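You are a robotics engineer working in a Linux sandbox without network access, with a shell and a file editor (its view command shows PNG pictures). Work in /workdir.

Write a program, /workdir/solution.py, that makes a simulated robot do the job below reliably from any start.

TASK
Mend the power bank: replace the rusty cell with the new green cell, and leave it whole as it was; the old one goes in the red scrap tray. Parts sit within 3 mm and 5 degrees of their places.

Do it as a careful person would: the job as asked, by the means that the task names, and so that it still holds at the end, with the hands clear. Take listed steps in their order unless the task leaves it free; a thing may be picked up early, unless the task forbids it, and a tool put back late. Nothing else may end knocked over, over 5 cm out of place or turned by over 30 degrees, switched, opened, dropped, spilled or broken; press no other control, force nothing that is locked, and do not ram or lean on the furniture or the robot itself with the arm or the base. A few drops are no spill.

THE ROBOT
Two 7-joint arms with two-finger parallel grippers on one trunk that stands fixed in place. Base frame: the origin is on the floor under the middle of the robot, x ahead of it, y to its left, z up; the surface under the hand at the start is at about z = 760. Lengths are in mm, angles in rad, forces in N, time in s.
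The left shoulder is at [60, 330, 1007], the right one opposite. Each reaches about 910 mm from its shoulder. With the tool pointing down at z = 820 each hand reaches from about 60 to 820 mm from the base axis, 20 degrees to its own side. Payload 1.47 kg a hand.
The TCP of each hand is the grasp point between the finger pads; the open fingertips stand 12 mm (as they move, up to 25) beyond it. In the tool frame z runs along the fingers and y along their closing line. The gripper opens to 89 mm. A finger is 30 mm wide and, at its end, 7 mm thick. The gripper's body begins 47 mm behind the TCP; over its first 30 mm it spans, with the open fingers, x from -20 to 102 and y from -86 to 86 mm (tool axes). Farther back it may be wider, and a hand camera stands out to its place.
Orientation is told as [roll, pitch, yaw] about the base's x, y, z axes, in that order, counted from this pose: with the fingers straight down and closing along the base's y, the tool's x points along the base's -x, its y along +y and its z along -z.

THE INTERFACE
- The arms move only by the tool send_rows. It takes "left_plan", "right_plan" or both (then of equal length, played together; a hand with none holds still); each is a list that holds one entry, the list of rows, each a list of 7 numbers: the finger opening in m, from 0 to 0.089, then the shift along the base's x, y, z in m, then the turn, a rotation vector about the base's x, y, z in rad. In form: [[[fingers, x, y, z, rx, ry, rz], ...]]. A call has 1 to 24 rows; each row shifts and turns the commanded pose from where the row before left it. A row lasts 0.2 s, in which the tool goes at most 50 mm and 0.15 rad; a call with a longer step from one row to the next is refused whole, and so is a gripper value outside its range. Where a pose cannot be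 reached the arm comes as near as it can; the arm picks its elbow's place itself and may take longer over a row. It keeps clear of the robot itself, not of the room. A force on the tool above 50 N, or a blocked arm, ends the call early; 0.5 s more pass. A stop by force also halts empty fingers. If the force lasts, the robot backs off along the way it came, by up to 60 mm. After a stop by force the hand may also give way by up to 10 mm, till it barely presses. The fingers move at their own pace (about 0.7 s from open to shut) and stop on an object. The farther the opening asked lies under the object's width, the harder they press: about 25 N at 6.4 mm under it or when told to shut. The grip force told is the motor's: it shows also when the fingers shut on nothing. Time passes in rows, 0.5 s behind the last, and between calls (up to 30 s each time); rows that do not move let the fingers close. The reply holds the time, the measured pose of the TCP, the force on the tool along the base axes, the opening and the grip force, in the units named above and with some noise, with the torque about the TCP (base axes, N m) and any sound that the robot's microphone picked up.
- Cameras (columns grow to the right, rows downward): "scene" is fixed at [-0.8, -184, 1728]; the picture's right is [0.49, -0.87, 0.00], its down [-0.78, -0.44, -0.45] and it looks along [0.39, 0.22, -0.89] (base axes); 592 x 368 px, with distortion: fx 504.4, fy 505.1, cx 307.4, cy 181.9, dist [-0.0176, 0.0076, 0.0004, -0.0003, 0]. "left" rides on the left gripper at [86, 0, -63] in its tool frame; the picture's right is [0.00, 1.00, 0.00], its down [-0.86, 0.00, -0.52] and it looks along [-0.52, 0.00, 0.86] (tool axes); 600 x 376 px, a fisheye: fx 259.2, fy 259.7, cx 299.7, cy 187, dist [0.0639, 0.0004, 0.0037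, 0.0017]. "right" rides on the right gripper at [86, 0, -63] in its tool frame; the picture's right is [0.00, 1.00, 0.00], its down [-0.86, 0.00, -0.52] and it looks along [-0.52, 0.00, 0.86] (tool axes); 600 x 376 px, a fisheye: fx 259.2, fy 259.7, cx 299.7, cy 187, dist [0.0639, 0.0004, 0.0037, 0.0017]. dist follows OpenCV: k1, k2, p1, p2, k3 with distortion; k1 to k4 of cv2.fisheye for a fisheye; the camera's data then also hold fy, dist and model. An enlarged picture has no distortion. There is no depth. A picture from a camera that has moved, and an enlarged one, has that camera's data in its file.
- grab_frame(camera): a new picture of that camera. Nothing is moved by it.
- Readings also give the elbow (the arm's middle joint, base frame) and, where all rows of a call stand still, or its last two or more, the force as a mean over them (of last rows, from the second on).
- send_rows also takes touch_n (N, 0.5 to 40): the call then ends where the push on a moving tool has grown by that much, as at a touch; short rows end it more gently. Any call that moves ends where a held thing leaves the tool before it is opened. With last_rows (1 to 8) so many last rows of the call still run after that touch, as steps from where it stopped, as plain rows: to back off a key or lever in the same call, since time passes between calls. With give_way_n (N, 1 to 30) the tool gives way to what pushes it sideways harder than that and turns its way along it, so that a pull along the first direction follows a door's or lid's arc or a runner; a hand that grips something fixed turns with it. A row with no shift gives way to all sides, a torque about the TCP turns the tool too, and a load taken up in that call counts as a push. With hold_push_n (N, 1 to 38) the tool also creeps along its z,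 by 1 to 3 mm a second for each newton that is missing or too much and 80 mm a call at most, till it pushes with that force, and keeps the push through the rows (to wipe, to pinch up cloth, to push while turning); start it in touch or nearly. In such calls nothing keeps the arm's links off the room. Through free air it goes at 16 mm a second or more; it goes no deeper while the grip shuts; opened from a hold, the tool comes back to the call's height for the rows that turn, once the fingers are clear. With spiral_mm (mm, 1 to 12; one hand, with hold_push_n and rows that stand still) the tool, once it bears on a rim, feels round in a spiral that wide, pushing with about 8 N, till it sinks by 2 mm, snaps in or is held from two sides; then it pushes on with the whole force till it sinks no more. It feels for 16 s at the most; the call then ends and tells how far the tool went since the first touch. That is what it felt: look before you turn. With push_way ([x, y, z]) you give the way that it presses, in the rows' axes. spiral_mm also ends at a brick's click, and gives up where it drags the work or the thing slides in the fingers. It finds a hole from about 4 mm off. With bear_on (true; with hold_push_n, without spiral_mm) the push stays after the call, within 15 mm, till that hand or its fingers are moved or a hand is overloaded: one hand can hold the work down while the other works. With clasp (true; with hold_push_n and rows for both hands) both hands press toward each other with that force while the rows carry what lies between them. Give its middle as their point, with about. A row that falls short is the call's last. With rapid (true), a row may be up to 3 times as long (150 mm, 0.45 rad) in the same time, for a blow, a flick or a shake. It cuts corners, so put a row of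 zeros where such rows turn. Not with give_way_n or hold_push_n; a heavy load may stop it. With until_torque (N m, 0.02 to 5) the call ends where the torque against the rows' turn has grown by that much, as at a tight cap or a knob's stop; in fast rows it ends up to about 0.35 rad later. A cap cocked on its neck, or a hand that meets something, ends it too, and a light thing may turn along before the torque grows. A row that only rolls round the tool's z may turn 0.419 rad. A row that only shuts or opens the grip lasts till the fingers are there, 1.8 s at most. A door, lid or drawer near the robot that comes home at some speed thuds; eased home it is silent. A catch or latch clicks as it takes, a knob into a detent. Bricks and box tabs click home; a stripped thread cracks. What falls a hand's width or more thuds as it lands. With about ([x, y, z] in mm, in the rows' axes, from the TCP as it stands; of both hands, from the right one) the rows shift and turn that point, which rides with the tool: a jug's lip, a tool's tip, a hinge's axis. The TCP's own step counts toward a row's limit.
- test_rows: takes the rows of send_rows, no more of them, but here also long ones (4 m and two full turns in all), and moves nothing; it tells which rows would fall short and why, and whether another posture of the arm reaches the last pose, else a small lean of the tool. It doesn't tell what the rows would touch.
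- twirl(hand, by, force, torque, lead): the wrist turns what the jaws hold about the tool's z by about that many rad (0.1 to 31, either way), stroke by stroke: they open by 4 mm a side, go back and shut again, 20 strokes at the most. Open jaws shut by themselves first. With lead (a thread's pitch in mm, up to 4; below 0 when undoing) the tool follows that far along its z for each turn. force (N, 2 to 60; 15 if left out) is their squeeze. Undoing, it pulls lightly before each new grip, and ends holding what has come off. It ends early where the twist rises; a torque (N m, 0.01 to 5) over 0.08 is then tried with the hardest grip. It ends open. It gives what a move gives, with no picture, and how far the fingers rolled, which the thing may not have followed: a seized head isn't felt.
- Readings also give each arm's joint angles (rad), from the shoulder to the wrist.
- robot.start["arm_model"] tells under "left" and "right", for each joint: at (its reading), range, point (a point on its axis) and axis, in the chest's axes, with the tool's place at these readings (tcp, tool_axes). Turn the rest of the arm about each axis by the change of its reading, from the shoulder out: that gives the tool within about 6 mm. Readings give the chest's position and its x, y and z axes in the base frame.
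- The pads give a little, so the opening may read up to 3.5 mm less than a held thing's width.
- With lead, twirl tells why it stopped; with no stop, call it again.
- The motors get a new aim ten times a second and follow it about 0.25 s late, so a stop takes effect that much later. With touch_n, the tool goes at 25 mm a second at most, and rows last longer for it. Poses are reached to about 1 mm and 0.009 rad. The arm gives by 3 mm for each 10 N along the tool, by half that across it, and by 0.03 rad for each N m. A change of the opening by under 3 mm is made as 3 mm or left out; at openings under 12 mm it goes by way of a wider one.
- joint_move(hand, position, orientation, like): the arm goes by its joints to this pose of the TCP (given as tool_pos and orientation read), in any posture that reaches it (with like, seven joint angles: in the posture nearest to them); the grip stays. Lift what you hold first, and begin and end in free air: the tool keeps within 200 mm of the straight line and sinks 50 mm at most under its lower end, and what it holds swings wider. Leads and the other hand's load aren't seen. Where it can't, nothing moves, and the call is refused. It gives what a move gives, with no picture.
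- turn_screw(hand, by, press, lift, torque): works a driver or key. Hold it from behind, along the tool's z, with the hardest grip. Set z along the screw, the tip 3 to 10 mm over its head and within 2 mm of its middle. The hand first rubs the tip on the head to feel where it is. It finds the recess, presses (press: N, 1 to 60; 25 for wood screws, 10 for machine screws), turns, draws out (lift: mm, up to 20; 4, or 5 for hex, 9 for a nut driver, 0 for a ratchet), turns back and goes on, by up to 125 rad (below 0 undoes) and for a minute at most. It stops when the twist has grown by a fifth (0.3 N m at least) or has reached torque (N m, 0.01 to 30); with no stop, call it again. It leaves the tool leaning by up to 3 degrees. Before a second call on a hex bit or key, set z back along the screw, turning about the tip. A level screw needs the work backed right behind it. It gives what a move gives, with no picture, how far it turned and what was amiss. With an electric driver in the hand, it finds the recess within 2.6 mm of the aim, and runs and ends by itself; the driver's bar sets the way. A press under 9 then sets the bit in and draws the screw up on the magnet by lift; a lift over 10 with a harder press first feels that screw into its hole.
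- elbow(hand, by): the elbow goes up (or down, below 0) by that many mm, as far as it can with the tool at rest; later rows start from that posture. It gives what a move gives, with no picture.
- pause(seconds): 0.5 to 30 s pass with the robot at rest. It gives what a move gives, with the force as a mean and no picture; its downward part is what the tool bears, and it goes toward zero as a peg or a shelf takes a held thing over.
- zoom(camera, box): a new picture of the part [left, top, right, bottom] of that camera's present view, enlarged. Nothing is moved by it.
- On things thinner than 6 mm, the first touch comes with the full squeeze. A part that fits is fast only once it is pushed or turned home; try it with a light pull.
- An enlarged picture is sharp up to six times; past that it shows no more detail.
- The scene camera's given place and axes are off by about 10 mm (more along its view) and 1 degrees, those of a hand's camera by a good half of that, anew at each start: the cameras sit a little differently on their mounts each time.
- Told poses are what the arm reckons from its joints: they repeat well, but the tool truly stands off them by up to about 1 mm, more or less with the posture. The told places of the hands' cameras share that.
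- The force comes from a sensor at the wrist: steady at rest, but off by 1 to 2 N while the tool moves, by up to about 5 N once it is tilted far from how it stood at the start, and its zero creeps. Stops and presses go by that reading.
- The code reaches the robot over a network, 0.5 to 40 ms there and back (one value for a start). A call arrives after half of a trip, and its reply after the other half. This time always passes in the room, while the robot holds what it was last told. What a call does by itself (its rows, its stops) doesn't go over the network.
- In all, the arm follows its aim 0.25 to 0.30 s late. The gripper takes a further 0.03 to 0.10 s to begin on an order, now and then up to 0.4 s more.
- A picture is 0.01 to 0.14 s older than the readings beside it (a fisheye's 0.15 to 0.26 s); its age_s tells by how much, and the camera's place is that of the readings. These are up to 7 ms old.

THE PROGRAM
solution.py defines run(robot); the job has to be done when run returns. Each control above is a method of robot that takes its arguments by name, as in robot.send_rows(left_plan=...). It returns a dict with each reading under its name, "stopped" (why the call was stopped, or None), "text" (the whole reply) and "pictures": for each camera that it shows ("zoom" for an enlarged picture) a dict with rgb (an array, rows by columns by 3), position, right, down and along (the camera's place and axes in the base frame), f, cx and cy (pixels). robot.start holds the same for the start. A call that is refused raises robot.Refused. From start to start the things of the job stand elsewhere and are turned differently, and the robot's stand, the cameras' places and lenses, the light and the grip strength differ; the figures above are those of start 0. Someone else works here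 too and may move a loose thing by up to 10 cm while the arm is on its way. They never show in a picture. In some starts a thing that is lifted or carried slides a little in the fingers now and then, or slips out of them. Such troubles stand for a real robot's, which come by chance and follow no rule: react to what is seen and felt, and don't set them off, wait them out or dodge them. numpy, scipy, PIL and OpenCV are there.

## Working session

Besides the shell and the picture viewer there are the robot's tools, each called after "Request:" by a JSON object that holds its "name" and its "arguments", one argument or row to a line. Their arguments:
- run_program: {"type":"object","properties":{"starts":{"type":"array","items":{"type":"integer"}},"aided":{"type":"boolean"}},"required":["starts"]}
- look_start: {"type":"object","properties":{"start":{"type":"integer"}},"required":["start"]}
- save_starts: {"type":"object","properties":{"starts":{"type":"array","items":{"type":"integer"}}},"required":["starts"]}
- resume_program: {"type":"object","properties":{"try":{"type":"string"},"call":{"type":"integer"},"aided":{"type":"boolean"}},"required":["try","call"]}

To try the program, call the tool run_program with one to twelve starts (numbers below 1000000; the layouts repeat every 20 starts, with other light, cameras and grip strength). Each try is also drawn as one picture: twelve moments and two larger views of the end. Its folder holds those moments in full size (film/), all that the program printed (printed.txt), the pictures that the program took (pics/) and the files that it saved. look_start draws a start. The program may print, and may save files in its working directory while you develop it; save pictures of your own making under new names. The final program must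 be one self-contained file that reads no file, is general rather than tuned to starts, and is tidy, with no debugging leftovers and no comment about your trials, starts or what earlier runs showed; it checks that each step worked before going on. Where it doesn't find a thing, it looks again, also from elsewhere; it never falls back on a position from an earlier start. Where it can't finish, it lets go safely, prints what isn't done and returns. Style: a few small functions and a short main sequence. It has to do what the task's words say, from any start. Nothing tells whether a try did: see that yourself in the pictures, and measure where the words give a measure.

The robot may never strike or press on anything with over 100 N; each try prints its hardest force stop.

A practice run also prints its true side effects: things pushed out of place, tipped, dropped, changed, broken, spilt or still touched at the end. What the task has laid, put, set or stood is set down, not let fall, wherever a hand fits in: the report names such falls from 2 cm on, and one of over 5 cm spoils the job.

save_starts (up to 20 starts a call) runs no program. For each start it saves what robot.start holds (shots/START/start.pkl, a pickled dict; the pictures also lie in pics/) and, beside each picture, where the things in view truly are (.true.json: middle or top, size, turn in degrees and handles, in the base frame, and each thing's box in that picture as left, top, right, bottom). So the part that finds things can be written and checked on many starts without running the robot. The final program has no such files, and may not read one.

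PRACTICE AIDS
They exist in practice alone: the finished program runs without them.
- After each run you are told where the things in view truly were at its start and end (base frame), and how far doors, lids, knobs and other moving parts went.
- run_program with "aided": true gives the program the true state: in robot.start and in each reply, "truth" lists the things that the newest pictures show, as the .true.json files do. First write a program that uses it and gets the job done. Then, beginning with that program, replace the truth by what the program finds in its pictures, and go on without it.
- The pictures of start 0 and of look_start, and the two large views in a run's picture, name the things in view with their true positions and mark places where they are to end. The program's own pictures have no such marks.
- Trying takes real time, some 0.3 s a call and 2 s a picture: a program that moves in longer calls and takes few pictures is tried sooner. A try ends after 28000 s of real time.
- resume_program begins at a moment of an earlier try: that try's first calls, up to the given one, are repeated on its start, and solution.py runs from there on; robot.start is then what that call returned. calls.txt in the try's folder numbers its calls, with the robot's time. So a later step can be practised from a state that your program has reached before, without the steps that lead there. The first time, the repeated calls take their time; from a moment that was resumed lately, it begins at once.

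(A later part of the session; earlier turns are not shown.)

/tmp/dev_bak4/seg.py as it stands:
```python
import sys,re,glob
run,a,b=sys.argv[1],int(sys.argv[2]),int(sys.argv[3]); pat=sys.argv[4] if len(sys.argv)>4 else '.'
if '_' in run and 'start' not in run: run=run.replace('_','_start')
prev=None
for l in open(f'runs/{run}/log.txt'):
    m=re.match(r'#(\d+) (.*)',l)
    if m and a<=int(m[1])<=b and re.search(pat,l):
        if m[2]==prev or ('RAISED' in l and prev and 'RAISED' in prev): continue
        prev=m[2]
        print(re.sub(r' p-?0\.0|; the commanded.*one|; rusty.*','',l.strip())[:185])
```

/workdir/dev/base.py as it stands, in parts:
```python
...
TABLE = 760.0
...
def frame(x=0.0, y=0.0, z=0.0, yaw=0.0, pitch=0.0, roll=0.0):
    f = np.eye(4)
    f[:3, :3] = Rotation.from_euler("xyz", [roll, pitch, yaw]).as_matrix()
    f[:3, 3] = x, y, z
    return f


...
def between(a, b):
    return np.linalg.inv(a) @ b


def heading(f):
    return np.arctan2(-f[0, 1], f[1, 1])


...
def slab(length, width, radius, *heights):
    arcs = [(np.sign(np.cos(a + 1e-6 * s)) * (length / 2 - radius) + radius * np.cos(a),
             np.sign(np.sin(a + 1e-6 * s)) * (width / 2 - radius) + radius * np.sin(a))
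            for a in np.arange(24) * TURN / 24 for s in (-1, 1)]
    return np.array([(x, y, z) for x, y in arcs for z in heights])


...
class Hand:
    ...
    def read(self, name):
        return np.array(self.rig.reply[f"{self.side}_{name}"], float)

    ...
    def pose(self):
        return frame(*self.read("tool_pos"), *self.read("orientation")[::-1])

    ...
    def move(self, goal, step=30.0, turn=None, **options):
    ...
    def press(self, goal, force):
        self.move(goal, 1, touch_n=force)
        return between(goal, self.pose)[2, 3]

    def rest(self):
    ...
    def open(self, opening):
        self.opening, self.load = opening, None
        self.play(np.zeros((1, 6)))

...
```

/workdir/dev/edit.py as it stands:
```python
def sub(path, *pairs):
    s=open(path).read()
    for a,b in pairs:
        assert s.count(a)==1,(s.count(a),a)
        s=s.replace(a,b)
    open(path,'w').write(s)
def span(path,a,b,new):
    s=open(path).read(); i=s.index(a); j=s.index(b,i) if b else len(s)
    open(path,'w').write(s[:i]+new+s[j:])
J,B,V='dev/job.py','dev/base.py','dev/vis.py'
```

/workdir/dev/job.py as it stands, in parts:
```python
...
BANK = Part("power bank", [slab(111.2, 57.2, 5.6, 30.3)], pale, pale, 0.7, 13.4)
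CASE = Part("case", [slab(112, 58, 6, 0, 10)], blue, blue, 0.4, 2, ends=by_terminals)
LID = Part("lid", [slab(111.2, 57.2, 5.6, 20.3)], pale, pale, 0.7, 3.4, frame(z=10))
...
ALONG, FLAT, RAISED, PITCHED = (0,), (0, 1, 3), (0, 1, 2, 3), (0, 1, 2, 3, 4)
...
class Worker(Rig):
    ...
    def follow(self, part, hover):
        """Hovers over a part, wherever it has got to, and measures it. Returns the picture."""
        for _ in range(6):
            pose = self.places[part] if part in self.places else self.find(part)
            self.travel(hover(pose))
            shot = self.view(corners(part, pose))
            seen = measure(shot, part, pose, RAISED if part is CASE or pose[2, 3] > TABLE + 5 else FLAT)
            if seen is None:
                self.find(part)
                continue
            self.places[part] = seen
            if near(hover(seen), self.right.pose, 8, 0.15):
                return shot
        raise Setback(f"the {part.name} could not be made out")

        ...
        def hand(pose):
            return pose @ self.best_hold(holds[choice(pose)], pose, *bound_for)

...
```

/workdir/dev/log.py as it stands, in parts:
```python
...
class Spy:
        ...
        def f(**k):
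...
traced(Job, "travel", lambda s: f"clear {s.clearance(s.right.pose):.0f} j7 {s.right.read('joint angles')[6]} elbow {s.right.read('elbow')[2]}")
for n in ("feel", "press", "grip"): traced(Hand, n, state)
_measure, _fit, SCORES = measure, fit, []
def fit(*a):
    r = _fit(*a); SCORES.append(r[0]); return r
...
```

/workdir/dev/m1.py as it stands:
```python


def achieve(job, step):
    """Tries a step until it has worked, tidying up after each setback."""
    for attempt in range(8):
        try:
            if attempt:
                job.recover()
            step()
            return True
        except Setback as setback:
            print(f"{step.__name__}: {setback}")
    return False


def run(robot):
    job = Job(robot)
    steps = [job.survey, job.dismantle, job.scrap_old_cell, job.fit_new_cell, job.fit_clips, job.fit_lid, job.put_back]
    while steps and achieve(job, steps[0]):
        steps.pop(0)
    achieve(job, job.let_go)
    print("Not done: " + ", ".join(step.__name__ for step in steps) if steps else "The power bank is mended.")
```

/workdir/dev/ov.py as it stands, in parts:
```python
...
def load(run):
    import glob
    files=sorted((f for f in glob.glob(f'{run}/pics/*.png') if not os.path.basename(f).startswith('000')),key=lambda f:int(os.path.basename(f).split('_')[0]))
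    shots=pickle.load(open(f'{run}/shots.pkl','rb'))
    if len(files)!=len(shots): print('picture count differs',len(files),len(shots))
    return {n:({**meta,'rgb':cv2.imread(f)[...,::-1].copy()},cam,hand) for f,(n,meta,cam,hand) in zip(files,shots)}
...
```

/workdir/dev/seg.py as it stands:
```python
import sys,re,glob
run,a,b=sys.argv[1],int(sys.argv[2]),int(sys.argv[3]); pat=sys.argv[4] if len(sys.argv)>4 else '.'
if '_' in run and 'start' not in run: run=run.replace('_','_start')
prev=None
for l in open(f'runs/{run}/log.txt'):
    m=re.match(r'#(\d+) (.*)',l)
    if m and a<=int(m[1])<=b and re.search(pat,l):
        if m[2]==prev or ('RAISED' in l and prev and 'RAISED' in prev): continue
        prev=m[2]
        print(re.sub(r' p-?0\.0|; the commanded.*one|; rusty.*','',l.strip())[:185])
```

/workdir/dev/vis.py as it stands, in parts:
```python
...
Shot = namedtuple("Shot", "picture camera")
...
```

View /workdir/pics/m.png

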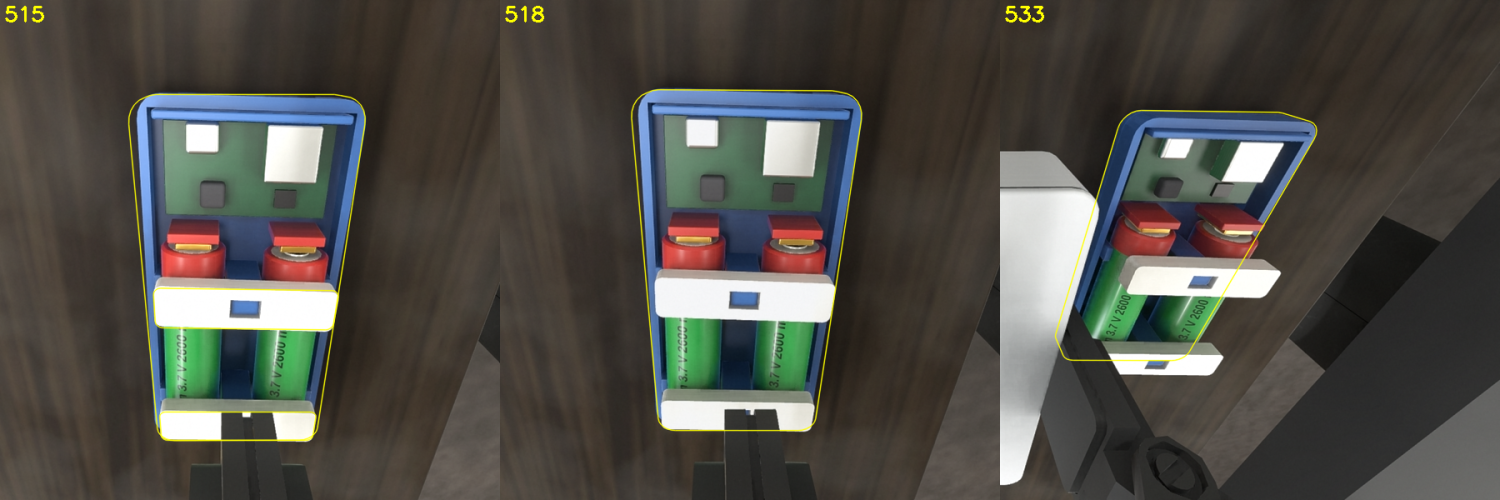

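```bash
cd /workdir && cat > dev/tcase.py <<'E'
exec(open('dev/ov.py').read().split("if __name__")[0])
import glob
D=[]
for d in sorted(glob.glob('runs/032_*')+glob.glob('runs/02[45]_*')):
    S=load(d); t=None
    for l in open(d+'/log.txt'):
        m=re.search(r'truth.*case \[(\d+) (-?\d+) (\d+)\] (-?\d+)',l)
        if m: t=list(map(float,m.groups())); clips=len(re.findall(r'clip \[\d+ -?\d+ 785',l))
        m=re.match(r'#(\d+) measure \[case \(([-\d.]+) ([-\d.]+) ([-\d.]+) y([-\d.]+) .*\] 4 -> \(',l)
        if m and t and t[2]==773:
            n=int(m[1]); p,cam,hand=S[n]
            if abs(hand[2,3]-835)>5 or np.hypot(hand[0,3]-t[0],hand[1,3]-t[1])>40: continue
            v=list(map(float,m.groups()[1:])); D.append((d,n,Shot(p,cam),frame(v[0],v[1],760,np.radians(v[3])),frame(t[0],t[1],760,np.radians(t[3])),clips))
pickle.dump([(d,n,tuple(s),a,b,c) for d,n,s,a,b,c in D],open('/tmp/cases.pkl','wb')); print(len(D))
E
python3 dev/tcase.py; cat > /tmp/t.py <<'E'
exec(open('dev/ov.py').read().split("if __name__")[0])
D=pickle.load(open('/tmp/cases.pkl','rb'))
np.set_printoptions(precision=2,suppress=True)
def ev(name,f):
    R=[]
    for d,n,s,a,t,c in D:
        s=Shot(*s); sc,p=f(s,a); e=between(t,p); side=np.sign(between(t,s.camera)[0,3])
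        R.append((e[0,3],e[1,3],e[2,3],np.degrees(heading(e)),sc,c,side))
    R=np.array(R)
    for c in (0,1,2):
        for side in (-1,1):
            r=R[(R[:,5]==c)&(R[:,6]==side)]
            if len(r): print(name,c,side,len(r),'mean',r[:,:5].mean(0),'sd',r[:,:4].std(0),'max',np.abs(r[:,:4]).max(0))
def m(s,a,free,o=CASE.outlines[0]): return max((fit(s,o,blue,a,free,r) for r in ((3,2,1.5),(10,5,2.5,1.5))),key=lambda r:r[0])
ev('raised',lambda s,a:m(s,a,RAISED))
ev('flat11',lambda s,a:m(s,a,FLAT,slab(112,58,6,0,11)))
E
python3 /tmp/t.py
```

```text
166
raised 0 1 90 mean [-0.09 -0.06  1.28 13.69  0.9 ] sd [ 0.49  0.41  0.69 81.42] max [  1.32   1.17   2.53 180.  ]
raised 1 1 31 mean [-0.   -0.17  1.26 -0.18  0.95] sd [0.52 0.39 0.46 0.49] max [1.14 1.   2.07 0.98]
raised 2 -1 4 mean [-0.12  0.21  0.96 -0.18  0.97] sd [0.34 0.16 0.96 0.48] max [0.5  0.39 2.24 0.96]
raised 2 1 41 mean [-0.12 -0.1   2.64 -0.11  0.86] sd [0.47 0.28 0.77 0.7 ] max [1.06 0.68 4.57 1.96]
flat11 0 1 90 mean [-0.18 -0.06  0.    5.77  0.9 ] sd [ 0.48  0.39  0.   82.34] max [  1.28   0.94   0.   180.  ]
flat11 1 1 31 mean [-0.1  -0.16  0.   -0.15  0.94] sd [0.52 0.38 0.   0.42] max [1.19 0.9  0.   0.91]
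flat11 2 -1 4 mean [-0.04  0.25  0.   -0.06  0.94] sd [0.4  0.14 0.   0.41] max [0.56 0.42 0.   0.61]
flat11 2 1 41 mean [-0.22 -0.09  0.   -0.16  0.84] sd [0.49 0.31 0.   0.46] max [1.17 0.77 0.   1.33]
```

```bash
cd /workdir && cat > /tmp/e.py <<'E'
exec(open('dev/edit.py').read())
sub(J,('slab(112, 58, 6, 0, 10)','slab(112, 58, 6, 0, 11)'),('RAISED if part is CASE or pose[2, 3] > TABLE + 5 else FLAT','RAISED if pose[2, 3] > TABLE + 5 else FLAT'))
sub(B,('''        self.move(goal, 1, touch_n=force)
        return between(goal, self.pose)[2, 3]
''','''        self.move(goal, max(1, np.linalg.norm(between(goal, self.pose)[:3, 3]) / 23), touch_n=force)
'''))
E
python3 /tmp/e.py; sed -i 's/^for n in ("feel", "press", "grip")/for n in ("feel", "press", "grip")/' dev/log.py; dev/mk.sh dev/base.py dev/vis.py dev/job.py dev/m1.py dev/log.py
```

```text
(no output)
```

Request:
{"name": "run_program", "arguments": {
  "starts": [11,30,29,36,22,24,26,27,32,33],
  "aided": true
}}

```text
start 11: the program ran to its end; ended at 473 s after 376 calls; force stops 0; side effects: none; picture: runs/033_start11/film.png
truly, at the start (base frame, mm): power bank case middle [561.0, -136.0, 773.0], turned -135.0 degrees; green cell middle [336.0, -68.0, 769.0], turned -6.0 degrees; power bank lid middle [561.0, -136.0, 780.0], turned -135.0 degrees; red scrap tray top [370.0, 181.0, 764.0], turned -92.0 degrees; leaflet middle [554.0, 190.0, 893.0], turned -90.0 degrees; red scrap tray middle [370.0, 181.0, 772.0], turned -92.0 degrees; cell rest middle [392.0, 17.0, 766.0], turned -105.0 degrees; suction cup middle [700.0, -160.0, 781.0], turned 90.0 degrees
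truly, at the end (base frame, mm): power bank case middle [561.0, -137.0, 773.0], turned -136.0 degrees; green cell middle [561.0, -117.0, 772.0], turned -136.0 degrees; power bank lid middle [561.0, -137.0, 780.0], turned -135.0 degrees; rusty cell middle [367.0, 172.0, 773.0], turned -91.0 degrees; red scrap tray top [370.0, 182.0, 764.0], turned -92.0 degrees; suction cup middle [700.0, -160.0, 781.0], turned 90.0 degrees; cell rest middle [392.0, 17.0, 766.0], turned -105.0 degrees; warming plate middle [735.0, 100.0, 794.0], turned 90.0 degrees; leaflet middle [554.0, 190.0, 893.0], turned -90.0 degrees; red scrap tray middle [370.0, 182.0, 772.0], turned -92.0 degrees
truly, parts that move: screwdriver swivel cap turns from 0 (shut) to 360 (open) degrees: -0 at the start, -0 to -0 on the way, -0 at the end
The power bank is mended.

start 30: the program ran to its end; ended at 438 s after 352 calls; force stops 0; side effects: none; picture: runs/033_start30/film.png
truly, at the start (base frame, mm): power bank case middle [557.0, -206.0, 773.0], turned -77.0 degrees; green cell middle [496.0, -37.0, 769.0], turned -85.0 degrees; power bank lid middle [557.0, -206.0, 780.0], turned -77.0 degrees; red scrap tray top [411.0, 262.0, 764.0], turned -99.0 degrees; leaflet middle [594.0, 251.0, 893.0], turned -88.0 degrees; cell rest middle [406.0, 85.0, 766.0], turned -91.0 degrees; red scrap tray middle [411.0, 262.0, 772.0], turned -99.0 degrees; warming plate middle [785.0, 150.0, 794.0], turned 90.0 degrees; warming plate cord middle [772.0, 355.0, 767.0]
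truly, at the end (base frame, mm): power bank case middle [556.0, -207.0, 773.0], turned -77.0 degrees; green cell middle [539.0, -195.0, 772.0], turned -77.0 degrees; power bank lid middle [556.0, -207.0, 780.0], turned -77.0 degrees; rusty cell middle [407.0, 247.0, 773.0], turned -99.0 degrees; red scrap tray top [411.0, 263.0, 764.0], turned -99.0 degrees; suction cup middle [750.0, -110.0, 781.0], turned 90.0 degrees; cell rest middle [406.0, 85.0, 766.0], turned -91.0 degrees; red scrap tray middle [411.0, 263.0, 772.0], turned -99.0 degrees; warming plate middle [785.0, 150.0, 794.0], turned 90.0 degrees
truly, parts that move: screwdriver swivel cap turns from 0 (shut) to 360 (open) degrees: -0 at the start, -0 to -0 on the way, -0 at the end
fit_clips: the middle clip is not between the fingers
The power bank is mended.

start 29: the program ran to its end; ended at 458 s after 300 calls; force stops 0; side effects: bank case is still touched; picture: runs/033_start29/film.png
truly, at the start (base frame, mm): power bank case middle [327.0, -242.0, 773.0], turned -88.0 degrees; green cell middle [518.0, -328.0, 769.0], turned 44.0 degrees; power bank lid middle [327.0, -242.0, 780.0], turned -88.0 degrees; red scrap tray top [324.0, 89.0, 764.0], turned -87.0 degrees; leaflet middle [495.0, 111.0, 893.0], turned -88.0 degrees; cell rest middle [339.0, -74.0, 766.0], turned -114.0 degrees; red scrap tray middle [324.0, 89.0, 772.0], turned -87.0 degrees; warming plate middle [685.0, 0.0, 794.0], turned 90.0 degrees; suction cup middle [650.0, -260.0, 781.0], turned 90.0 degrees; warming plate cord middle [672.0, 205.0, 767.0]
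truly, at the end (base frame, mm): power bank case middle [399.0, -167.0, 1169.0], turned -89.0 degrees; green cell middle [518.0, -328.0, 769.0], turned 44.0 degrees; green cell middle [414.0, -151.0, 1167.0], turned -89.0 degrees; cell clip middle [430.0, -462.0, 763.0], turned -92.0 degrees; cell clip middle [430.0, -541.0, 763.0], turned -94.0 degrees; power bank lid middle [334.0, -502.0, 770.0], turned -90.0 degrees; rusty cell middle [384.0, -152.0, 1167.0], turned -89.0 degrees; red scrap tray top [324.0, 89.0, 764.0], turned -87.0 degrees; cell rest middle [339.0, -74.0, 766.0], turned -114.0 degrees
truly, parts that move: screwdriver swivel cap turns from 0 (shut) to 360 (open) degrees: -0 at the start, -0 to -0 on the way, -0 at the end
dismantle: a snap fit does not come off
dismantle: the middle clip is not between the fingers
dismantle: the case slipped out of the fingers
dismantle: the case is nowhere to be seen
dismantle: the case is nowhere to be seen
dismantle: the case is nowhere to be seen
dismantle: the case is nowhere to be seen
dismantle: the case is nowhere to be seen
Not done: dismantle, scrap_old_cell, fit_new_cell, fit_clips, fit_lid, put_back

start 36: the program ran to its end; ended at 425 s after 320 calls; force stops 0; side effects: none; picture: runs/033_start36/film.png
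truly, at the start (base frame, mm): power bank case middle [531.0, -208.0, 773.0], turned -78.0 degrees; green cell middle [378.0, -166.0, 769.0], turned 98.0 degrees; power bank lid middle [531.0, -208.0, 780.0], turned -78.0 degrees; red scrap tray top [371.0, 86.0, 764.0], turned -109.0 degrees; leaflet middle [552.0, 103.0, 893.0], turned -90.0 degrees; red scrap tray middle [371.0, 86.0, 772.0], turned -109.0 degrees; cell rest middle [409.0, -53.0, 766.0], turned -93.0 degrees; warming plate middle [735.0, 0.0, 794.0], turned 90.0 degrees; suction cup middle [700.0, -260.0, 781.0], turned 90.0 degrees
truly, at the end (base frame, mm): power bank case middle [532.0, -207.0, 773.0], turned -78.0 degrees; green cell middle [514.0, -195.0, 772.0], turned -78.0 degrees; power bank lid middle [532.0, -207.0, 780.0], turned -77.0 degrees; rusty cell middle [367.0, 74.0, 773.0], turned -108.0 degrees; red scrap tray top [372.0, 87.0, 764.0], turned -109.0 degrees; suction cup middle [700.0, -260.0, 781.0], turned 90.0 degrees; cell rest middle [409.0, -53.0, 766.0], turned -93.0 degrees; warming plate middle [735.0, 0.0, 794.0], turned 90.0 degrees; leaflet middle [552.0, 103.0, 893.0], turned -90.0 degrees; red scrap tray middle [372.0, 87.0, 772.0], turned -109.0 degrees; magnifying glass middle [895.0, -90.0, 769.0], turned 98.0 degrees
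truly, parts that move: screwdriver swivel cap turns from 0 (shut) to 360 (open) degrees: -0 at the start, -0 to -0 on the way, -0 at the end
The power bank is mended.

start 22: the program ran to its end; ended at 788 s after 755 calls; force stops 0; side effects: none; picture: runs/033_start22/film.png
truly, at the start (base frame, mm): power bank case middle [462.0, -157.0, 773.0], turned -93.0 degrees; green cell middle [572.0, -263.0, 769.0], turned -76.0 degrees; power bank lid middle [462.0, -157.0, 780.0], turned -93.0 degrees; red scrap tray top [414.0, 172.0, 764.0], turned -78.0 degrees; red scrap tray middle [414.0, 172.0, 772.0], turned -78.0 degrees; cell rest middle [457.0, -8.0, 766.0], turned -98.0 degrees; leaflet middle [604.0, 190.0, 893.0], turned -90.0 degrees
truly, at the end (base frame, mm): power bank case middle [446.0, -383.0, 773.0], turned -90.0 degrees; green cell middle [432.0, -367.0, 772.0], turned -90.0 degrees; green cell middle [461.0, -369.0, 772.0], turned -90.0 degrees; cell clip middle [446.0, -347.0, 785.0], turned -90.0 degrees; cell clip middle [446.0, -389.0, 785.0], turned -91.0 degrees; power bank lid middle [491.0, -475.0, 777.0], turned -85.0 degrees; rusty cell middle [417.0, 161.0, 773.0], turned -76.0 degrees; red scrap tray top [414.0, 172.0, 764.0], turned -78.0 degrees
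truly, parts that move: screwdriver swivel cap turns from 0 (shut) to 360 (open) degrees: -0 at the start, -0 to -0 on the way, -0 at the end
scrap_old_cell: the rusty cell slipped out of the fingers
fit_new_cell: the new cell slipped out of the fingers
fit_lid: the lid slipped out of the fingers
fit_lid: the lid could not be made out
fit_lid: the lid could not be made out
fit_lid: the lid could not be made out
fit_lid: the lid could not be made out
fit_lid: the lid could not be made out
fit_lid: the lid could not be made out
fit_lid: the lid could not be made out
Not done: fit_lid, put_back

start 24: the program ran to its end; ended at 449 s after 363 calls; force stops 0; side effects: none; picture: runs/033_start24/film.png
truly, at the start (base frame, mm): power bank case middle [513.0, -93.0, 773.0], turned -108.0 degrees; green cell middle [694.0, -102.0, 769.0], turned -147.0 degrees; power bank lid middle [513.0, -93.0, 780.0], turned -108.0 degrees; red scrap tray top [477.0, 270.0, 764.0], turned -93.0 degrees; cell rest middle [448.0, 118.0, 766.0], turned -105.0 degrees; red scrap tray middle [477.0, 270.0, 772.0], turned -93.0 degrees; leaflet middle [644.0, 233.0, 893.0], turned -89.0 degrees
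truly, at the end (base frame, mm): power bank case middle [513.0, -92.0, 773.0], turned -109.0 degrees; green cell middle [504.0, -74.0, 772.0], turned -109.0 degrees; power bank lid middle [513.0, -92.0, 780.0], turned -109.0 degrees; rusty cell middle [483.0, 253.0, 773.0], turned -94.0 degrees; red scrap tray top [477.0, 270.0, 764.0], turned -93.0 degrees; cell rest middle [448.0, 118.0, 766.0], turned -105.0 degrees; suction cup middle [800.0, -110.0, 781.0], turned 90.0 degrees; leaflet middle [644.0, 233.0, 893.0], turned -89.0 degrees; red scrap tray middle [477.0, 270.0, 772.0], turned -93.0 degrees; warming plate middle [835.0, 150.0, 794.0], turned 90.0 degrees
truly, parts that move: screwdriver swivel cap turns from 0 (shut) to 360 (open) degrees: -0 at the start, -0 to -0 on the way, -0 at the end
The power bank is mended.

start 26: the program ran to its end; ended at 422 s after 333 calls; force stops 0; side effects: none; picture: runs/033_start26/film.png
truly, at the start (base frame, mm): power bank case middle [493.0, -203.0, 773.0], turned -68.0 degrees; green cell middle [389.0, -94.0, 769.0], turned 59.0 degrees; power bank lid middle [493.0, -203.0, 780.0], turned -68.0 degrees; red scrap tray top [363.0, 255.0, 764.0], turned -82.0 degrees; leaflet middle [540.0, 178.0, 893.0], turned -89.0 degrees; cell rest middle [369.0, 18.0, 766.0], turned -121.0 degrees; red scrap tray middle [363.0, 255.0, 772.0], turned -82.0 degrees; warming plate middle [735.0, 150.0, 794.0], turned 90.0 degrees; suction cup middle [700.0, -110.0, 781.0], turned 90.0 degrees
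truly, at the end (base frame, mm): power bank case middle [492.0, -203.0, 773.0], turned -68.0 degrees; green cell middle [474.0, -195.0, 772.0], turned -68.0 degrees; power bank lid middle [492.0, -203.0, 780.0], turned -68.0 degrees; rusty cell middle [365.0, 243.0, 773.0], turned -83.0 degrees; red scrap tray top [364.0, 255.0, 764.0], turned -82.0 degrees; suction cup middle [700.0, -110.0, 781.0], turned 90.0 degrees; cell rest middle [369.0, 18.0, 766.0], turned -121.0 degrees; leaflet middle [540.0, 178.0, 893.0], turned -89.0 degrees; red scrap tray middle [364.0, 255.0, 772.0], turned -82.0 degrees; warming plate middle [735.0, 150.0, 794.0], turned 90.0 degrees
truly, parts that move: screwdriver swivel cap turns from 0 (shut) to 360 (open) degrees: -0 at the start, -0 to -0 on the way, -0 at the end
fit_clips: the middle clip slipped out of the fingers
The power bank is mended.

start 27: the program ran to its end; ended at 499 s after 355 calls; force stops 0; side effects: none; picture: runs/033_start27/film.png
truly, at the start (base frame, mm): power bank case middle [423.0, -142.0, 773.0], turned -143.0 degrees; green cell middle [566.0, -229.0, 769.0], turned -112.0 degrees; power bank lid middle [423.0, -142.0, 780.0], turned -143.0 degrees; red scrap tray top [412.0, 166.0, 764.0], turned -101.0 degrees; leaflet middle [584.0, 151.0, 893.0], turned -90.0 degrees; cell rest middle [420.0, -9.0, 766.0], turned -102.0 degrees; red scrap tray middle [412.0, 166.0, 772.0], turned -101.0 degrees; suction cup middle [750.0, -210.0, 781.0], turned 90.0 degrees; warming plate middle [785.0, 50.0, 794.0], turned 90.0 degrees
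truly, at the end (base frame, mm): power bank case middle [424.0, -142.0, 773.0], turned -144.0 degrees; green cell middle [427.0, -121.0, 772.0], turned -144.0 degrees; power bank lid middle [424.0, -142.0, 780.0], turned -144.0 degrees; rusty cell middle [410.0, 153.0, 773.0], turned -103.0 degrees; red scrap tray top [413.0, 166.0, 764.0], turned -101.0 degrees; cell rest middle [420.0, -9.0, 766.0], turned -102.0 degrees; leaflet middle [584.0, 151.0, 893.0], turned -90.0 degrees; red scrap tray middle [413.0, 166.0, 772.0], turned -101.0 degrees; suction cup middle [750.0, -210.0, 781.0], turned 90.0 degrees
truly, parts that move: screwdriver swivel cap turns from 0 (shut) to 360 (open) degrees: -0 at the start, -0 to -0 on the way, -0 at the end
The power bank is mended.

start 32: the program ran to its end; ended at 430 s after 329 calls; force stops 0; side effects: none; picture: runs/033_start32/film.png
truly, at the start (base frame, mm): power bank case middle [506.0, -261.0, 773.0], turned -1.0 degrees; green cell middle [502.0, -164.0, 769.0], turned -61.0 degrees; power bank lid middle [506.0, -261.0, 780.0], turned -1.0 degrees; red scrap tray top [413.0, 139.0, 764.0], turned -99.0 degrees; leaflet middle [591.0, 144.0, 893.0], turned -92.0 degrees; cell rest middle [436.0, -55.0, 766.0], turned -112.0 degrees; red scrap tray middle [413.0, 139.0, 772.0], turned -99.0 degrees; warming plate middle [785.0, 50.0, 794.0], turned 90.0 degrees
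truly, at the end (base frame, mm): power bank case middle [507.0, -261.0, 773.0], turned 0.0 degrees; green cell middle [491.0, -276.0, 772.0], turned 0.0 degrees; power bank lid middle [507.0, -261.0, 780.0], turned 0.0 degrees; rusty cell middle [412.0, 127.0, 773.0], turned -98.0 degrees; red scrap tray top [414.0, 139.0, 764.0], turned -99.0 degrees; cell rest middle [436.0, -55.0, 766.0], turned -112.0 degrees; suction cup middle [750.0, -210.0, 781.0], turned 90.0 degrees; leaflet middle [591.0, 144.0, 893.0], turned -92.0 degrees; warming plate middle [785.0, 50.0, 794.0], turned 90.0 degrees; red scrap tray middle [414.0, 139.0, 772.0], turned -99.0 degrees
truly, parts that move: screwdriver swivel cap turns from 0 (shut) to 360 (open) degrees: -0 at the start, -0 to -0 on the way, -0 at the end
The power bank is mended.

start 33: the program ran to its end; ended at 529 s after 404 calls; force stops 0; side effects: none; picture: runs/033_start33/film.png
truly, at the start (base frame, mm): power bank case middle [469.0, -209.0, 773.0], turned -170.0 degrees; green cell middle [384.0, -56.0, 769.0], turned -167.0 degrees; power bank lid middle [469.0, -209.0, 780.0], turned -170.0 degrees; red scrap tray top [372.0, 217.0, 764.0], turned -83.0 degrees; leaflet middle [543.0, 196.0, 893.0], turned -88.0 degrees; cell rest middle [387.0, 58.0, 766.0], turned -112.0 degrees; red scrap tray middle [372.0, 217.0, 772.0], turned -83.0 degrees
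truly, at the end (base frame, mm): power bank case middle [470.0, -209.0, 773.0], turned -169.0 degrees; green cell middle [481.0, -193.0, 772.0], turned -169.0 degrees; power bank lid middle [470.0, -209.0, 780.0], turned -170.0 degrees; rusty cell middle [373.0, 207.0, 773.0], turned -84.0 degrees; red scrap tray top [372.0, 218.0, 764.0], turned -83.0 degrees; suction cup middle [700.0, -160.0, 781.0], turned 90.0 degrees; cell rest middle [387.0, 58.0, 766.0], turned -112.0 degrees; leaflet middle [543.0, 196.0, 893.0], turned -88.0 degrees; warming plate middle [735.0, 100.0, 794.0], turned 90.0 degrees; red scrap tray middle [372.0, 218.0, 772.0], turned -83.0 degrees
truly, parts that move: screwdriver swivel cap turns from 0 (shut) to 360 (open) degrees: -0 at the start, -0 to -0 on the way, -0 at the end
dismantle: the lid slipped out of the fingers
fit_lid: the lid slipped out of the fingers
The power bank is mended.
```

```bash
cd /workdir && python3 dev/seg.py 033_29 40 215 "feel|grip|seize|take|RAISED|clamp|draw|reply|check_hold|measure \[case.*5 ->" | cut -c1-210 | head -70
```

```text
#48 feel [(327.4 -241.7 794.9 y91.3) 3] -> -0.4 r(327.6 -241.8 794.5 y91.2 p0.1) F[-0.2  0.   0. ] op70.0/0.0
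#49 grip [power bank (327.4 -241.7 760.0 y91.3)] -> None r(327.5 -241.6 794.7 y91.3 p-0.4) F[-0.5 -0.7  0.7] op58.0/24.0
#49 seize [power bank (327.4 -241.7 760.0 y91.3) (327.4 -241.7 794.9 y91.3)] -> True (0.1 0.0 34.7 y0.0) clear 106
#49 take [power bank] -> None
#56 check_hold [] ->  (-0.1 0.4 34.7 y0.1 p-0.5)
#58 feel [(335.2 -323.5 801.7 y89.8 p64.6) 4] -> -0.2 l(334.8 -323.5 801.2 y90.0 p64.6) F[0.  0.4 0.2] op76.0/0.0
#59 grip [case (335.2 -341.2 801.7 y89.8 p-25.4)] -> None l(334.7 -323.3 801.2 y89.7 p64.6) F[-1.5 -0.6  0.1] op58.0/24.0
#59 clamp [] -> None
#60 reply 101.4 ['heard: pop'] [335.4, -364.8, 851.7]
#65 feel [(334.6 -501.6 772.7 y90.1 p-0.5)] -> 11.6 r(334.3 -502.2 784.3 y90.2 p-0.4) F[ 0.   0.  -0.2] op58.0/23.8
#67 draw_off [] -> None
#71 measure [case (335.5 -341.2 800.8 y89.7 p-25.3)] 5 -> (335.6 -341.7 801.1 y-90.2 p24.3) 0.86 0.57
#78 feel [(335.7 -326.9 855.1 y89.9 p-25.3) 3] -> 0.4 r(335.1 -327.2 855.4 y90.0 p-25.6) F[ 0.1 -0.3 -0.9] op62.0/0.1
#79 grip [end clip (335.6 -317.7 835.7 y89.9 p-25.3)] -> None r(335.5 -327.3 855.5 y89.9 p-25.5) F[ 0.5 -0.3 -0.8] op48.8/23.5
#79 seize [end clip (335.6 -317.7 835.7 y89.9 p-25.3) (335.7 -326.9 855.1 y89.9 p-25.3)] -> True (-0.2 0.0 22.0 y-0.0) clear 201
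#83 draw_off [] RAISED a snap fit does not come off
#88 measure [case (335.3 -341.2 800.9 y89.7 p-25.4)] 5 -> (335.1 -340.9 796.8 y-89.8 p19.7) 0.56 0.51
#95 feel [(329.8 -373.8 871.7 y86.7 p-19.6) 3] -> 0.5 r(329.6 -373.1 872.5 y86.9 p-19.7) F[ 0.  -0.1 -0.7] op61.2/0.0
#97 grip [middle clip (329.7 -366.5 851.5 y86.7 p-19.6)] RAISED the middle clip is not between the fingers
#102 measure [case (335.1 -341.0 796.8 y90.2 p-19.7)] 5 -> (335.9 -343.8 794.7 y-88.8 p8.8) 0.51 0.55
#112 feel [(338.4 -307.2 854.5 y89.9 p-8.8) 3] -> 8.6 r(338.7 -308.0 863.1 y89.9 p-9.0) F[ 0.  -1.1 -0.2] op61.5/0.1
#113 seize [end clip (338.4 -303.9 833.3 y89.9 p-8.8) (338.4 -307.2 854.5 y89.9 p-8.8)] -> False (-0.2 0.0 22.0 y-0.0) clear 168
#117 measure [case (336.3 -341.5 784.4 y91.3 p-8.6)] 5 -> (336.8 -342.8 786.5 y-88.2 p2.3) 0.42 0.35
#122 feel [(335.8 -321.7 851.1 y91.9 p-2.3) 3] -> -0.0 r(335.1 -320.8 851.1 y92.3 p-2.2) F[ 0.3 -1.  -0.1] op61.5/0.1
#123 grip [end clip (335.9 -320.8 829.6 y91.9 p-2.3)] -> None r(335.3 -320.9 851.2 y92.3 p-2.3) F[-0.1 -1.1  0.1] op49.2/24.1
#123 seize [end clip (335.9 -320.8 829.6 y91.9 p-2.3) (335.8 -321.7 851.1 y91.9 p-2.3)] -> True (0.8 0.0 21.6 y0.0) clear 164
#124 reply 197.3 ['heard: pop'] [335.5, -321.2, 872.1]
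#128 feel [(430.0 -460.7 769.6 y90.0)] -> 15.3 r(430.3 -460.8 784.9 y90.0 p-0.1) F[-0.1 -0.1 -0.2] op49.2/23.8
#130 draw_off [] -> None
#134 measure [case (336.8 -342.7 785.6 y91.8 p-2.3)] 5 -> None 0.36 0.37
#141 feel [(335.7 -358.2 826.5 y94.1 p-2.3) 3] -> -0.8 r(335.8 -358.1 825.7 y93.9 p-2.5) F[ 0.  -0.3 -0.2] op61.2/0.0
#142 grip [middle clip (335.8 -357.3 805.0 y94.1 p-2.3)] -> None r(335.4 -358.1 825.8 y93.9 p-2.5) F[-0.9 -0.5  0.3] op49.2/23.4
#142 seize [middle clip (335.8 -357.3 805.0 y94.1 p-2.3) (335.7 -358.2 826.5 y94.1 p-2.3)] -> True (0.1 0.0 20.8 y0.0) clear 201
#143 reply 227.7 ['heard: pop'] [335.8, -357.4, 846.6]
#147 feel [(430.0 -541.4 768.8 y90.0)] -> 14.4 r(430.1 -542.4 783.2 y89.9) F[-0.5  0.2  0.2] op49.2/23.6
#149 draw_off [] -> None
#153 measure [case (336.7 -342.8 785.1 y91.8 p-2.3)] 5 -> None 0.38 0.38
#160 feel [(337.6 -373.7 807.3 y91.8 p-2.3) 3] -> -0.1 r(337.2 -372.9 807.2 y92.2 p-2.2) F[-0.2 -0.1 -0.3] op71.2/0.1
#161 grip [case (336.7 -342.8 785.1 y91.8 p-2.3)] -> None r(336.6 -372.8 807.9 y92.2 p-2.2) F[-2.3 -0.6  0.7] op58.0/23.9
#161 seize [case (336.7 -342.8 785.1 y91.8 p-2.3) (337.6 -373.7 807.3 y91.8 p-2.3)] -> True (-29.0 -0.0 24.0 y0.0) clear 216
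#165 reply 256.5 ['stopped in row 3 (right hand): the held thing left the tool'] [337.2, -371.2, 793.2]
#165 feel [(335.0 -370.5 772.0 y90.0)] RAISED the case slipped out of the fingers
```

View /workdir/runs/033_start29/film.png

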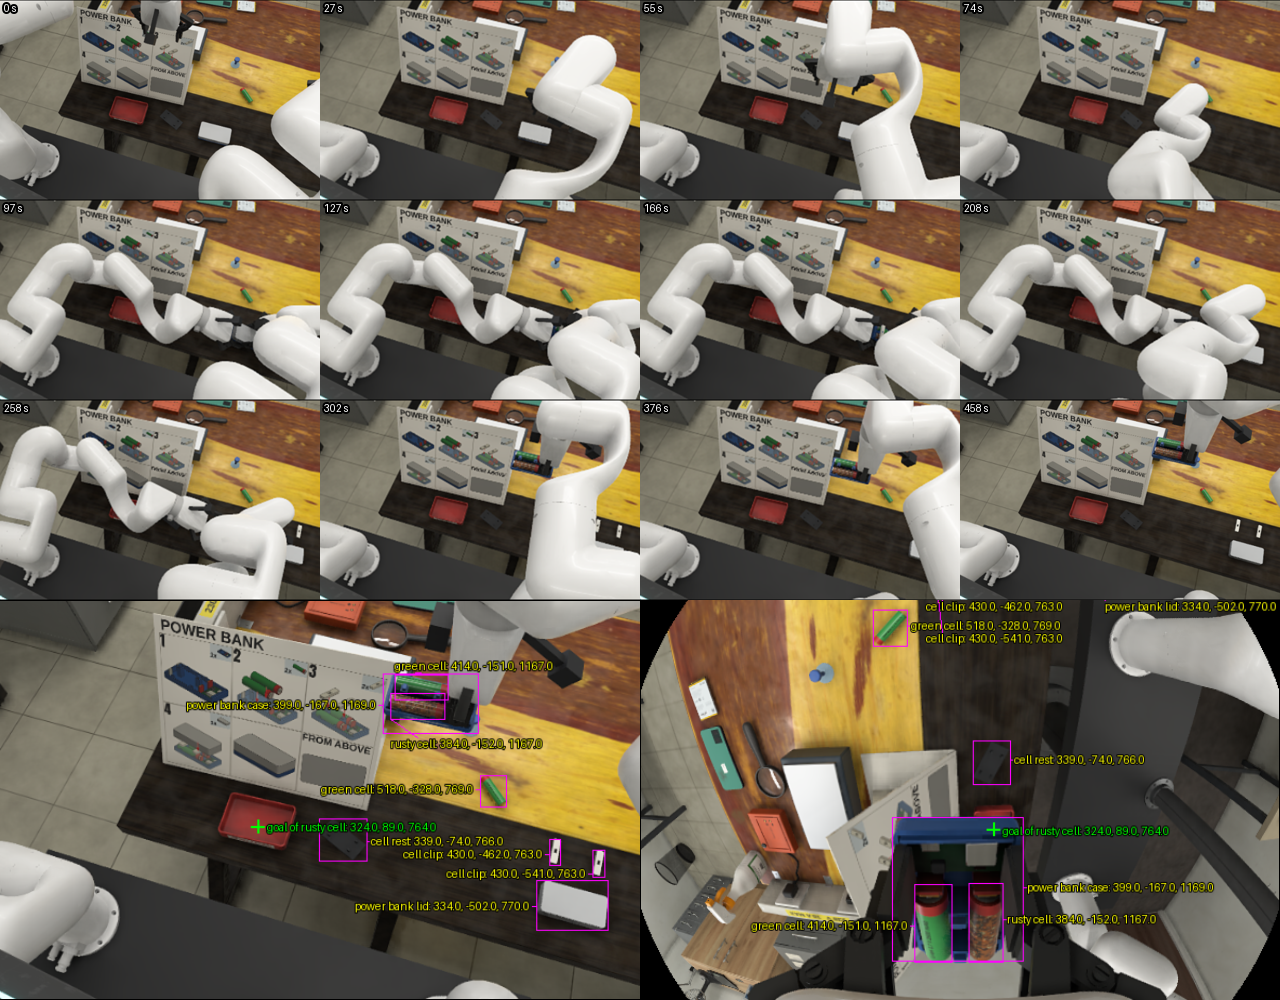

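```bash
cd /workdir && python3 dev/seg.py 033_29 66 190 "truth|reply|measure \[(end|mid|case)|recover|travel" | grep -v "None 0.00" | sed -E 's/; green[^;]*//g; s/; rusty[^;]*//; s/; lid[^;]*//' | cut -c1-200 | head -90; sed -n 78,86p runs/033_start29/calls.txt | cut -c1-200
```

```text
#69 travel [(335.8 -386.6 873.3 y89.7 p-25.3)] -> None clear 261 j7 0.668 elbow 1294.0
#71 truth case [335 -347 813] -90/25; clip [335 -319 839] -90/25; clip [335 -357 821] -90/25
#71 measure [case (335.5 -341.2 800.8 y89.7 p-25.3)] 5 -> (335.6 -341.7 801.1 y-90.2 p24.3) 0.86 0.57
#71 measure [end clip (335.9 -317.9 835.6 y-90.3 p25.3)] 4 -> (335.6 -317.7 835.7 y-90.1 p25.3) 1.00 1.00 0.96 0.96
#71 measure [end clip (335.9 -315.4 835.1 y-90.3 p25.3)] 4 -> (335.6 -317.8 835.7 y-90.3 p25.3) 1.00 1.00 0.96 0.96
#71 measure [end clip (335.6 -353.4 817.1 y89.7 p-25.3)] 4 -> (335.6 -355.8 817.8 y89.9 p-25.3) 1.00 1.00 0.99 0.99
#71 measure [end clip (421.5 -312.8 835.9 y139.1 p-15.5)] 4 -> None 0.23 0.25 0.19 0.20
#71 measure [middle clip (335.7 -345.0 822.8 y89.7 p-25.3)] 4 -> (336.1 -353.0 816.4 y89.3 p-25.3) 0.16 0.46 0.21 0.89
#71 measure [middle clip (335.6 -355.8 817.6 y-90.3 p25.3)] 4 -> (335.6 -355.8 817.8 y-90.0 p25.3) 1.00 1.00 0.99 0.99
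#71 measure [middle clip (335.9 -315.4 835.1 y-90.3 p25.3)] 4 -> (335.6 -317.8 835.7 y-90.3 p25.3) 1.00 1.00 0.96 0.96
#71 measure [middle clip (335.6 -353.4 817.1 y89.7 p-25.3)] 4 -> (335.6 -355.8 817.8 y89.9 p-25.3) 1.00 1.00 0.99 0.99
#71 measure [middle clip (421.5 -312.8 835.9 y139.1 p-15.5)] 4 -> None 0.23 0.25 0.19 0.20
#84 recover [] -> None
#86 travel [(335.6 -386.7 873.4 y89.7 p-25.4)] -> None clear 260 j7 0.661 elbow 1293.9
#88 truth case [335 -348 813] -90/34; clip [335 -325 842] -90/34; clip [335 -360 819] -90/34
#88 measure [case (335.3 -341.2 800.9 y89.7 p-25.4)] 5 -> (335.1 -340.9 796.8 y-89.8 p19.7) 0.56 0.51
#88 measure [end clip (335.2 -314.3 829.2 y-89.8 p19.7)] 4 -> None 0.32 0.62 0.00 0.39
#88 measure [end clip (336.2 -300.6 832.5 y-89.8 p19.7)] 4 -> (329.7 -366.5 851.5 y-93.3 p19.6) 0.71 0.69 0.50 0.42
#88 measure [end clip (336.2 -354.3 813.3 y-89.8 p19.7)] 4 -> (335.6 -358.5 815.5 y-84.7 p19.6) 0.51 0.90 0.82 0.54
#88 measure [end clip (427.4 -294.4 834.3 y145.1 p-10.9)] 4 -> None 0.18 0.14 0.17 0.23
#88 measure [middle clip (335.2 -353.8 815.1 y-89.8 p19.7)] 4 -> (335.6 -358.5 815.5 y-84.7 p19.6) 0.54 0.88 0.84 0.51
#88 measure [middle clip (336.2 -300.6 832.5 y-89.8 p19.7)] 4 -> (329.7 -366.5 851.5 y-93.3 p19.6) 0.71 0.69 0.50 0.42
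#88 measure [middle clip (336.2 -354.3 813.3 y-89.8 p19.7)] 4 -> (335.6 -358.5 815.5 y-84.7 p19.6) 0.51 0.90 0.82 0.54
#88 measure [middle clip (427.4 -294.4 834.3 y145.1 p-10.9)] 4 -> None 0.18 0.14 0.17 0.23
#98 recover [] -> None
#100 travel [(335.5 -379.1 873.5 y90.2 p-19.7)] -> None clear 250 j7 0.726 elbow 1287.0
#102 truth case [335 -348 813] -90/34; clip [335 -325 842] -90/34; clip [335 -360 819] -90/34
#102 measure [case (335.1 -341.0 796.8 y90.2 p-19.7)] 5 -> (335.9 -343.8 794.7 y-88.8 p8.8) 0.51 0.55
#102 measure [end clip (335.4 -355.2 813.1 y-90.6 p8.8)] 4 -> None 0.39 0.47 0.52 0.52
#102 measure [end clip (348.0 -286.3 823.8 y-88.8 p8.8)] 4 -> (338.4 -303.9 833.3 y-90.1 p8.8) 0.28 0.34 0.73 0.91
#102 measure [middle clip (335.7 -341.2 816.8 y91.2 p-8.8)] 4 -> (332.7 -344.9 807.9 y88.0 p-8.8) 0.13 0.58 0.20 0.91
#102 measure [middle clip (336.0 -353.0 815.0 y-88.8 p8.8)] 4 -> (336.3 -352.8 813.1 y-88.8 p8.8) 0.57 0.31 0.76 0.68
#102 measure [middle clip (335.4 -355.2 813.1 y-90.6 p8.8)] 4 -> None 0.39 0.47 0.52 0.52
#102 measure [middle clip (348.0 -286.3 823.8 y-88.8 p8.8)] 4 -> (338.4 -303.9 833.3 y-90.1 p8.8) 0.28 0.34 0.73 0.91
#115 travel [(336.5 -364.1 867.0 y91.3 p-8.6)] -> None clear 216 j7 0.852 elbow 1266.9
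#117 truth case [335 -346 803] -90/33; clip [335 -322 832] -90/33; clip [335 -357 809] -90/33
#117 measure [case (336.3 -341.5 784.4 y91.3 p-8.6)] 5 -> (336.8 -342.8 786.5 y-88.2 p2.3) 0.42 0.35
#117 measure [end clip (335.6 -307.8 809.5 y-88.2 p2.3)] 4 -> (335.9 -320.8 829.6 y-88.1 p2.3) 0.32 0.51 0.00 0.81
#117 measure [end clip (335.7 -359.2 805.9 y-88.2 p2.3)] 4 -> (335.6 -356.2 805.8 y-88.2 p2.3) 0.60 0.38 0.69 0.72
#117 measure [end clip (341.1 -291.0 808.7 y-90.5 p2.3)] 4 -> (335.8 -319.8 829.0 y-89.0 p2.3) 0.36 0.53 0.91 0.95
#117 measure [middle clip (336.9 -349.7 807.8 y-88.2 p2.3)] 4 -> (335.6 -356.0 805.6 y-88.2 p2.3) 0.00 0.38 0.00 0.73
#117 measure [middle clip (335.7 -359.2 805.9 y-88.2 p2.3)] 4 -> (335.6 -356.2 805.8 y-88.2 p2.3) 0.60 0.38 0.69 0.72
#117 measure [middle clip (341.1 -291.0 808.7 y-90.5 p2.3)] 4 -> (335.8 -319.8 829.0 y-89.0 p2.3) 0.36 0.53 0.91 0.95
#124 reply 197.3 ['heard: pop'] [335.5, -321.2, 872.1]
#126 travel [(430.0 -460.7 793.6 y90.0)] -> None clear 301 j7 1.407 elbow 1293.1
#132 travel [(336.7 -356.2 870.1 y91.8 p-2.3)] -> None clear 199 j7 0.918 elbow 1248.0
#134 truth case [335 -346 802] -90/31; clip [335 -357 809] -90/31
#134 measure [case (336.8 -342.7 785.6 y91.8 p-2.3)] 5 -> None 0.36 0.37
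#134 measure [end clip (335.6 -307.7 808.6 y-88.2 p2.3)] 4 -> None 0.12 0.00 0.00 0.24
#134 measure [end clip (336.1 -357.3 805.0 y-89.7 p2.3)] 4 -> (335.8 -357.3 805.0 y-85.9 p2.3) 0.96 0.86 0.81 0.86
#134 measure [end clip (350.3 -305.8 807.2 y167.8 p-0.2)] 4 -> None 0.23 0.22 0.20 0.20
#134 measure [end clip (324.3 -302.3 807.2 y-166.3 p0.8)] 4 -> None 0.17 0.16 0.19 0.16
#134 measure [middle clip (336.1 -357.3 805.0 y-89.7 p2.3)] 4 -> (335.8 -357.3 805.0 y-85.9 p2.3) 0.96 0.86 0.81 0.86
#134 measure [middle clip (350.3 -305.8 807.2 y167.8 p-0.2)] 4 -> None 0.23 0.22 0.20 0.20
#134 measure [middle clip (324.3 -302.3 807.2 y-166.3 p0.8)] 4 -> None 0.17 0.16 0.19 0.16
#143 reply 227.7 ['heard: pop'] [335.8, -357.4, 846.6]
#145 travel [(430.0 -541.4 792.8 y90.0)] -> None clear 381 j7 1.33 elbow 1281.0
#151 travel [(336.6 -356.3 869.6 y91.8 p-2.3)] -> None clear 200 j7 0.866 elbow 1241.0
#153 truth case [335 -345 802] -90/29
#153 measure [case (336.7 -342.8 785.1 y91.8 p-2.3)] 5 -> None 0.38 0.38
#153 measure [end clip (319.5 -308.7 806.5 y-178.1 p0.4)] 4 -> None 0.51 0.50 0.49 0.49
#153 measure [middle clip (319.5 -308.7 806.5 y-178.1 p0.4)] 4 -> None 0.51 0.50 0.49 0.49
#164 travel [(335.0 -370.5 796.0 y90.0)] -> None clear 211 j7 0.885 elbow 1275.1
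#165 reply 256.5 ['stopped in row 3 (right hand): the held thing left the tool'] [337.2, -371.2, 793.2]
#169 recover [] -> None
#171 travel [(337.1 -317.3 835.0 y90.1)] -> None clear 158 j7 1.021 elbow 1243.0
#173 truth case [336 -285 814] -89/0
#173 travel [(337.1 -317.8 834.3 y90.0 p-0.2)] -> None clear 159 j7 1.021 elbow 1243.0
#175 truth case [336 -285 814] -89/0; clip [430 -462 763] -92/0
#176 travel [(337.1 -317.8 980.0 y90.0 p-0.2)] -> None clear 179 j7 1.068 elbow 1214.0
#178 truth case [336 -285 959] -89/0; clip [430 -462 763] -92/0; clip [430 -541 763] -94/0
#181 travel [(330.0 -140.0 1100.0 y-0.0)] -> None clear 193 j7 -2.585 elbow 1290.1
#183 truth case [363 -140 1079] -179/0; clip [430 -462 763] -92/0; clip [430 -541 763] -94/0
#183 measure [case (639.2 446.1 760.0 y73.3)] 3 -> (640.8 450.6 760.0 y-106.6) 0.62 0.65
#184 travel [(400.0 -400.0 1100.0 y-51.6)] -> None clear 231 j7 -2.346 elbow 1293.0
#186 truth case [421 -426 1080] 130/0; clip [430 -462 763] -92/0; clip [430 -541 763] -94/0
#187 travel [(300.0 20.0 1100.0 y-0.0)] -> None clear 221 j7 -2.232 elbow 1303.9
#189 truth case [333 20 1080] -179/0; clip [430 -462 763] -92/0; clip [430 -541 763] -94/0
78 125.3 s send_rows
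79 127.0 s send_rows
80 131.6 s send_rows
81 133.3 s send_rows
82 135.2 s send_rows
83 136.4 s send_rows
84 137.4 s send_rows
85 138.1 s send_rows
86 139.1 s send_rows
```

```bash
cd /workdir && python3 dev/ov.py runs/033_start29 71 88 102 117 134 153
```

```text
(no output)
```

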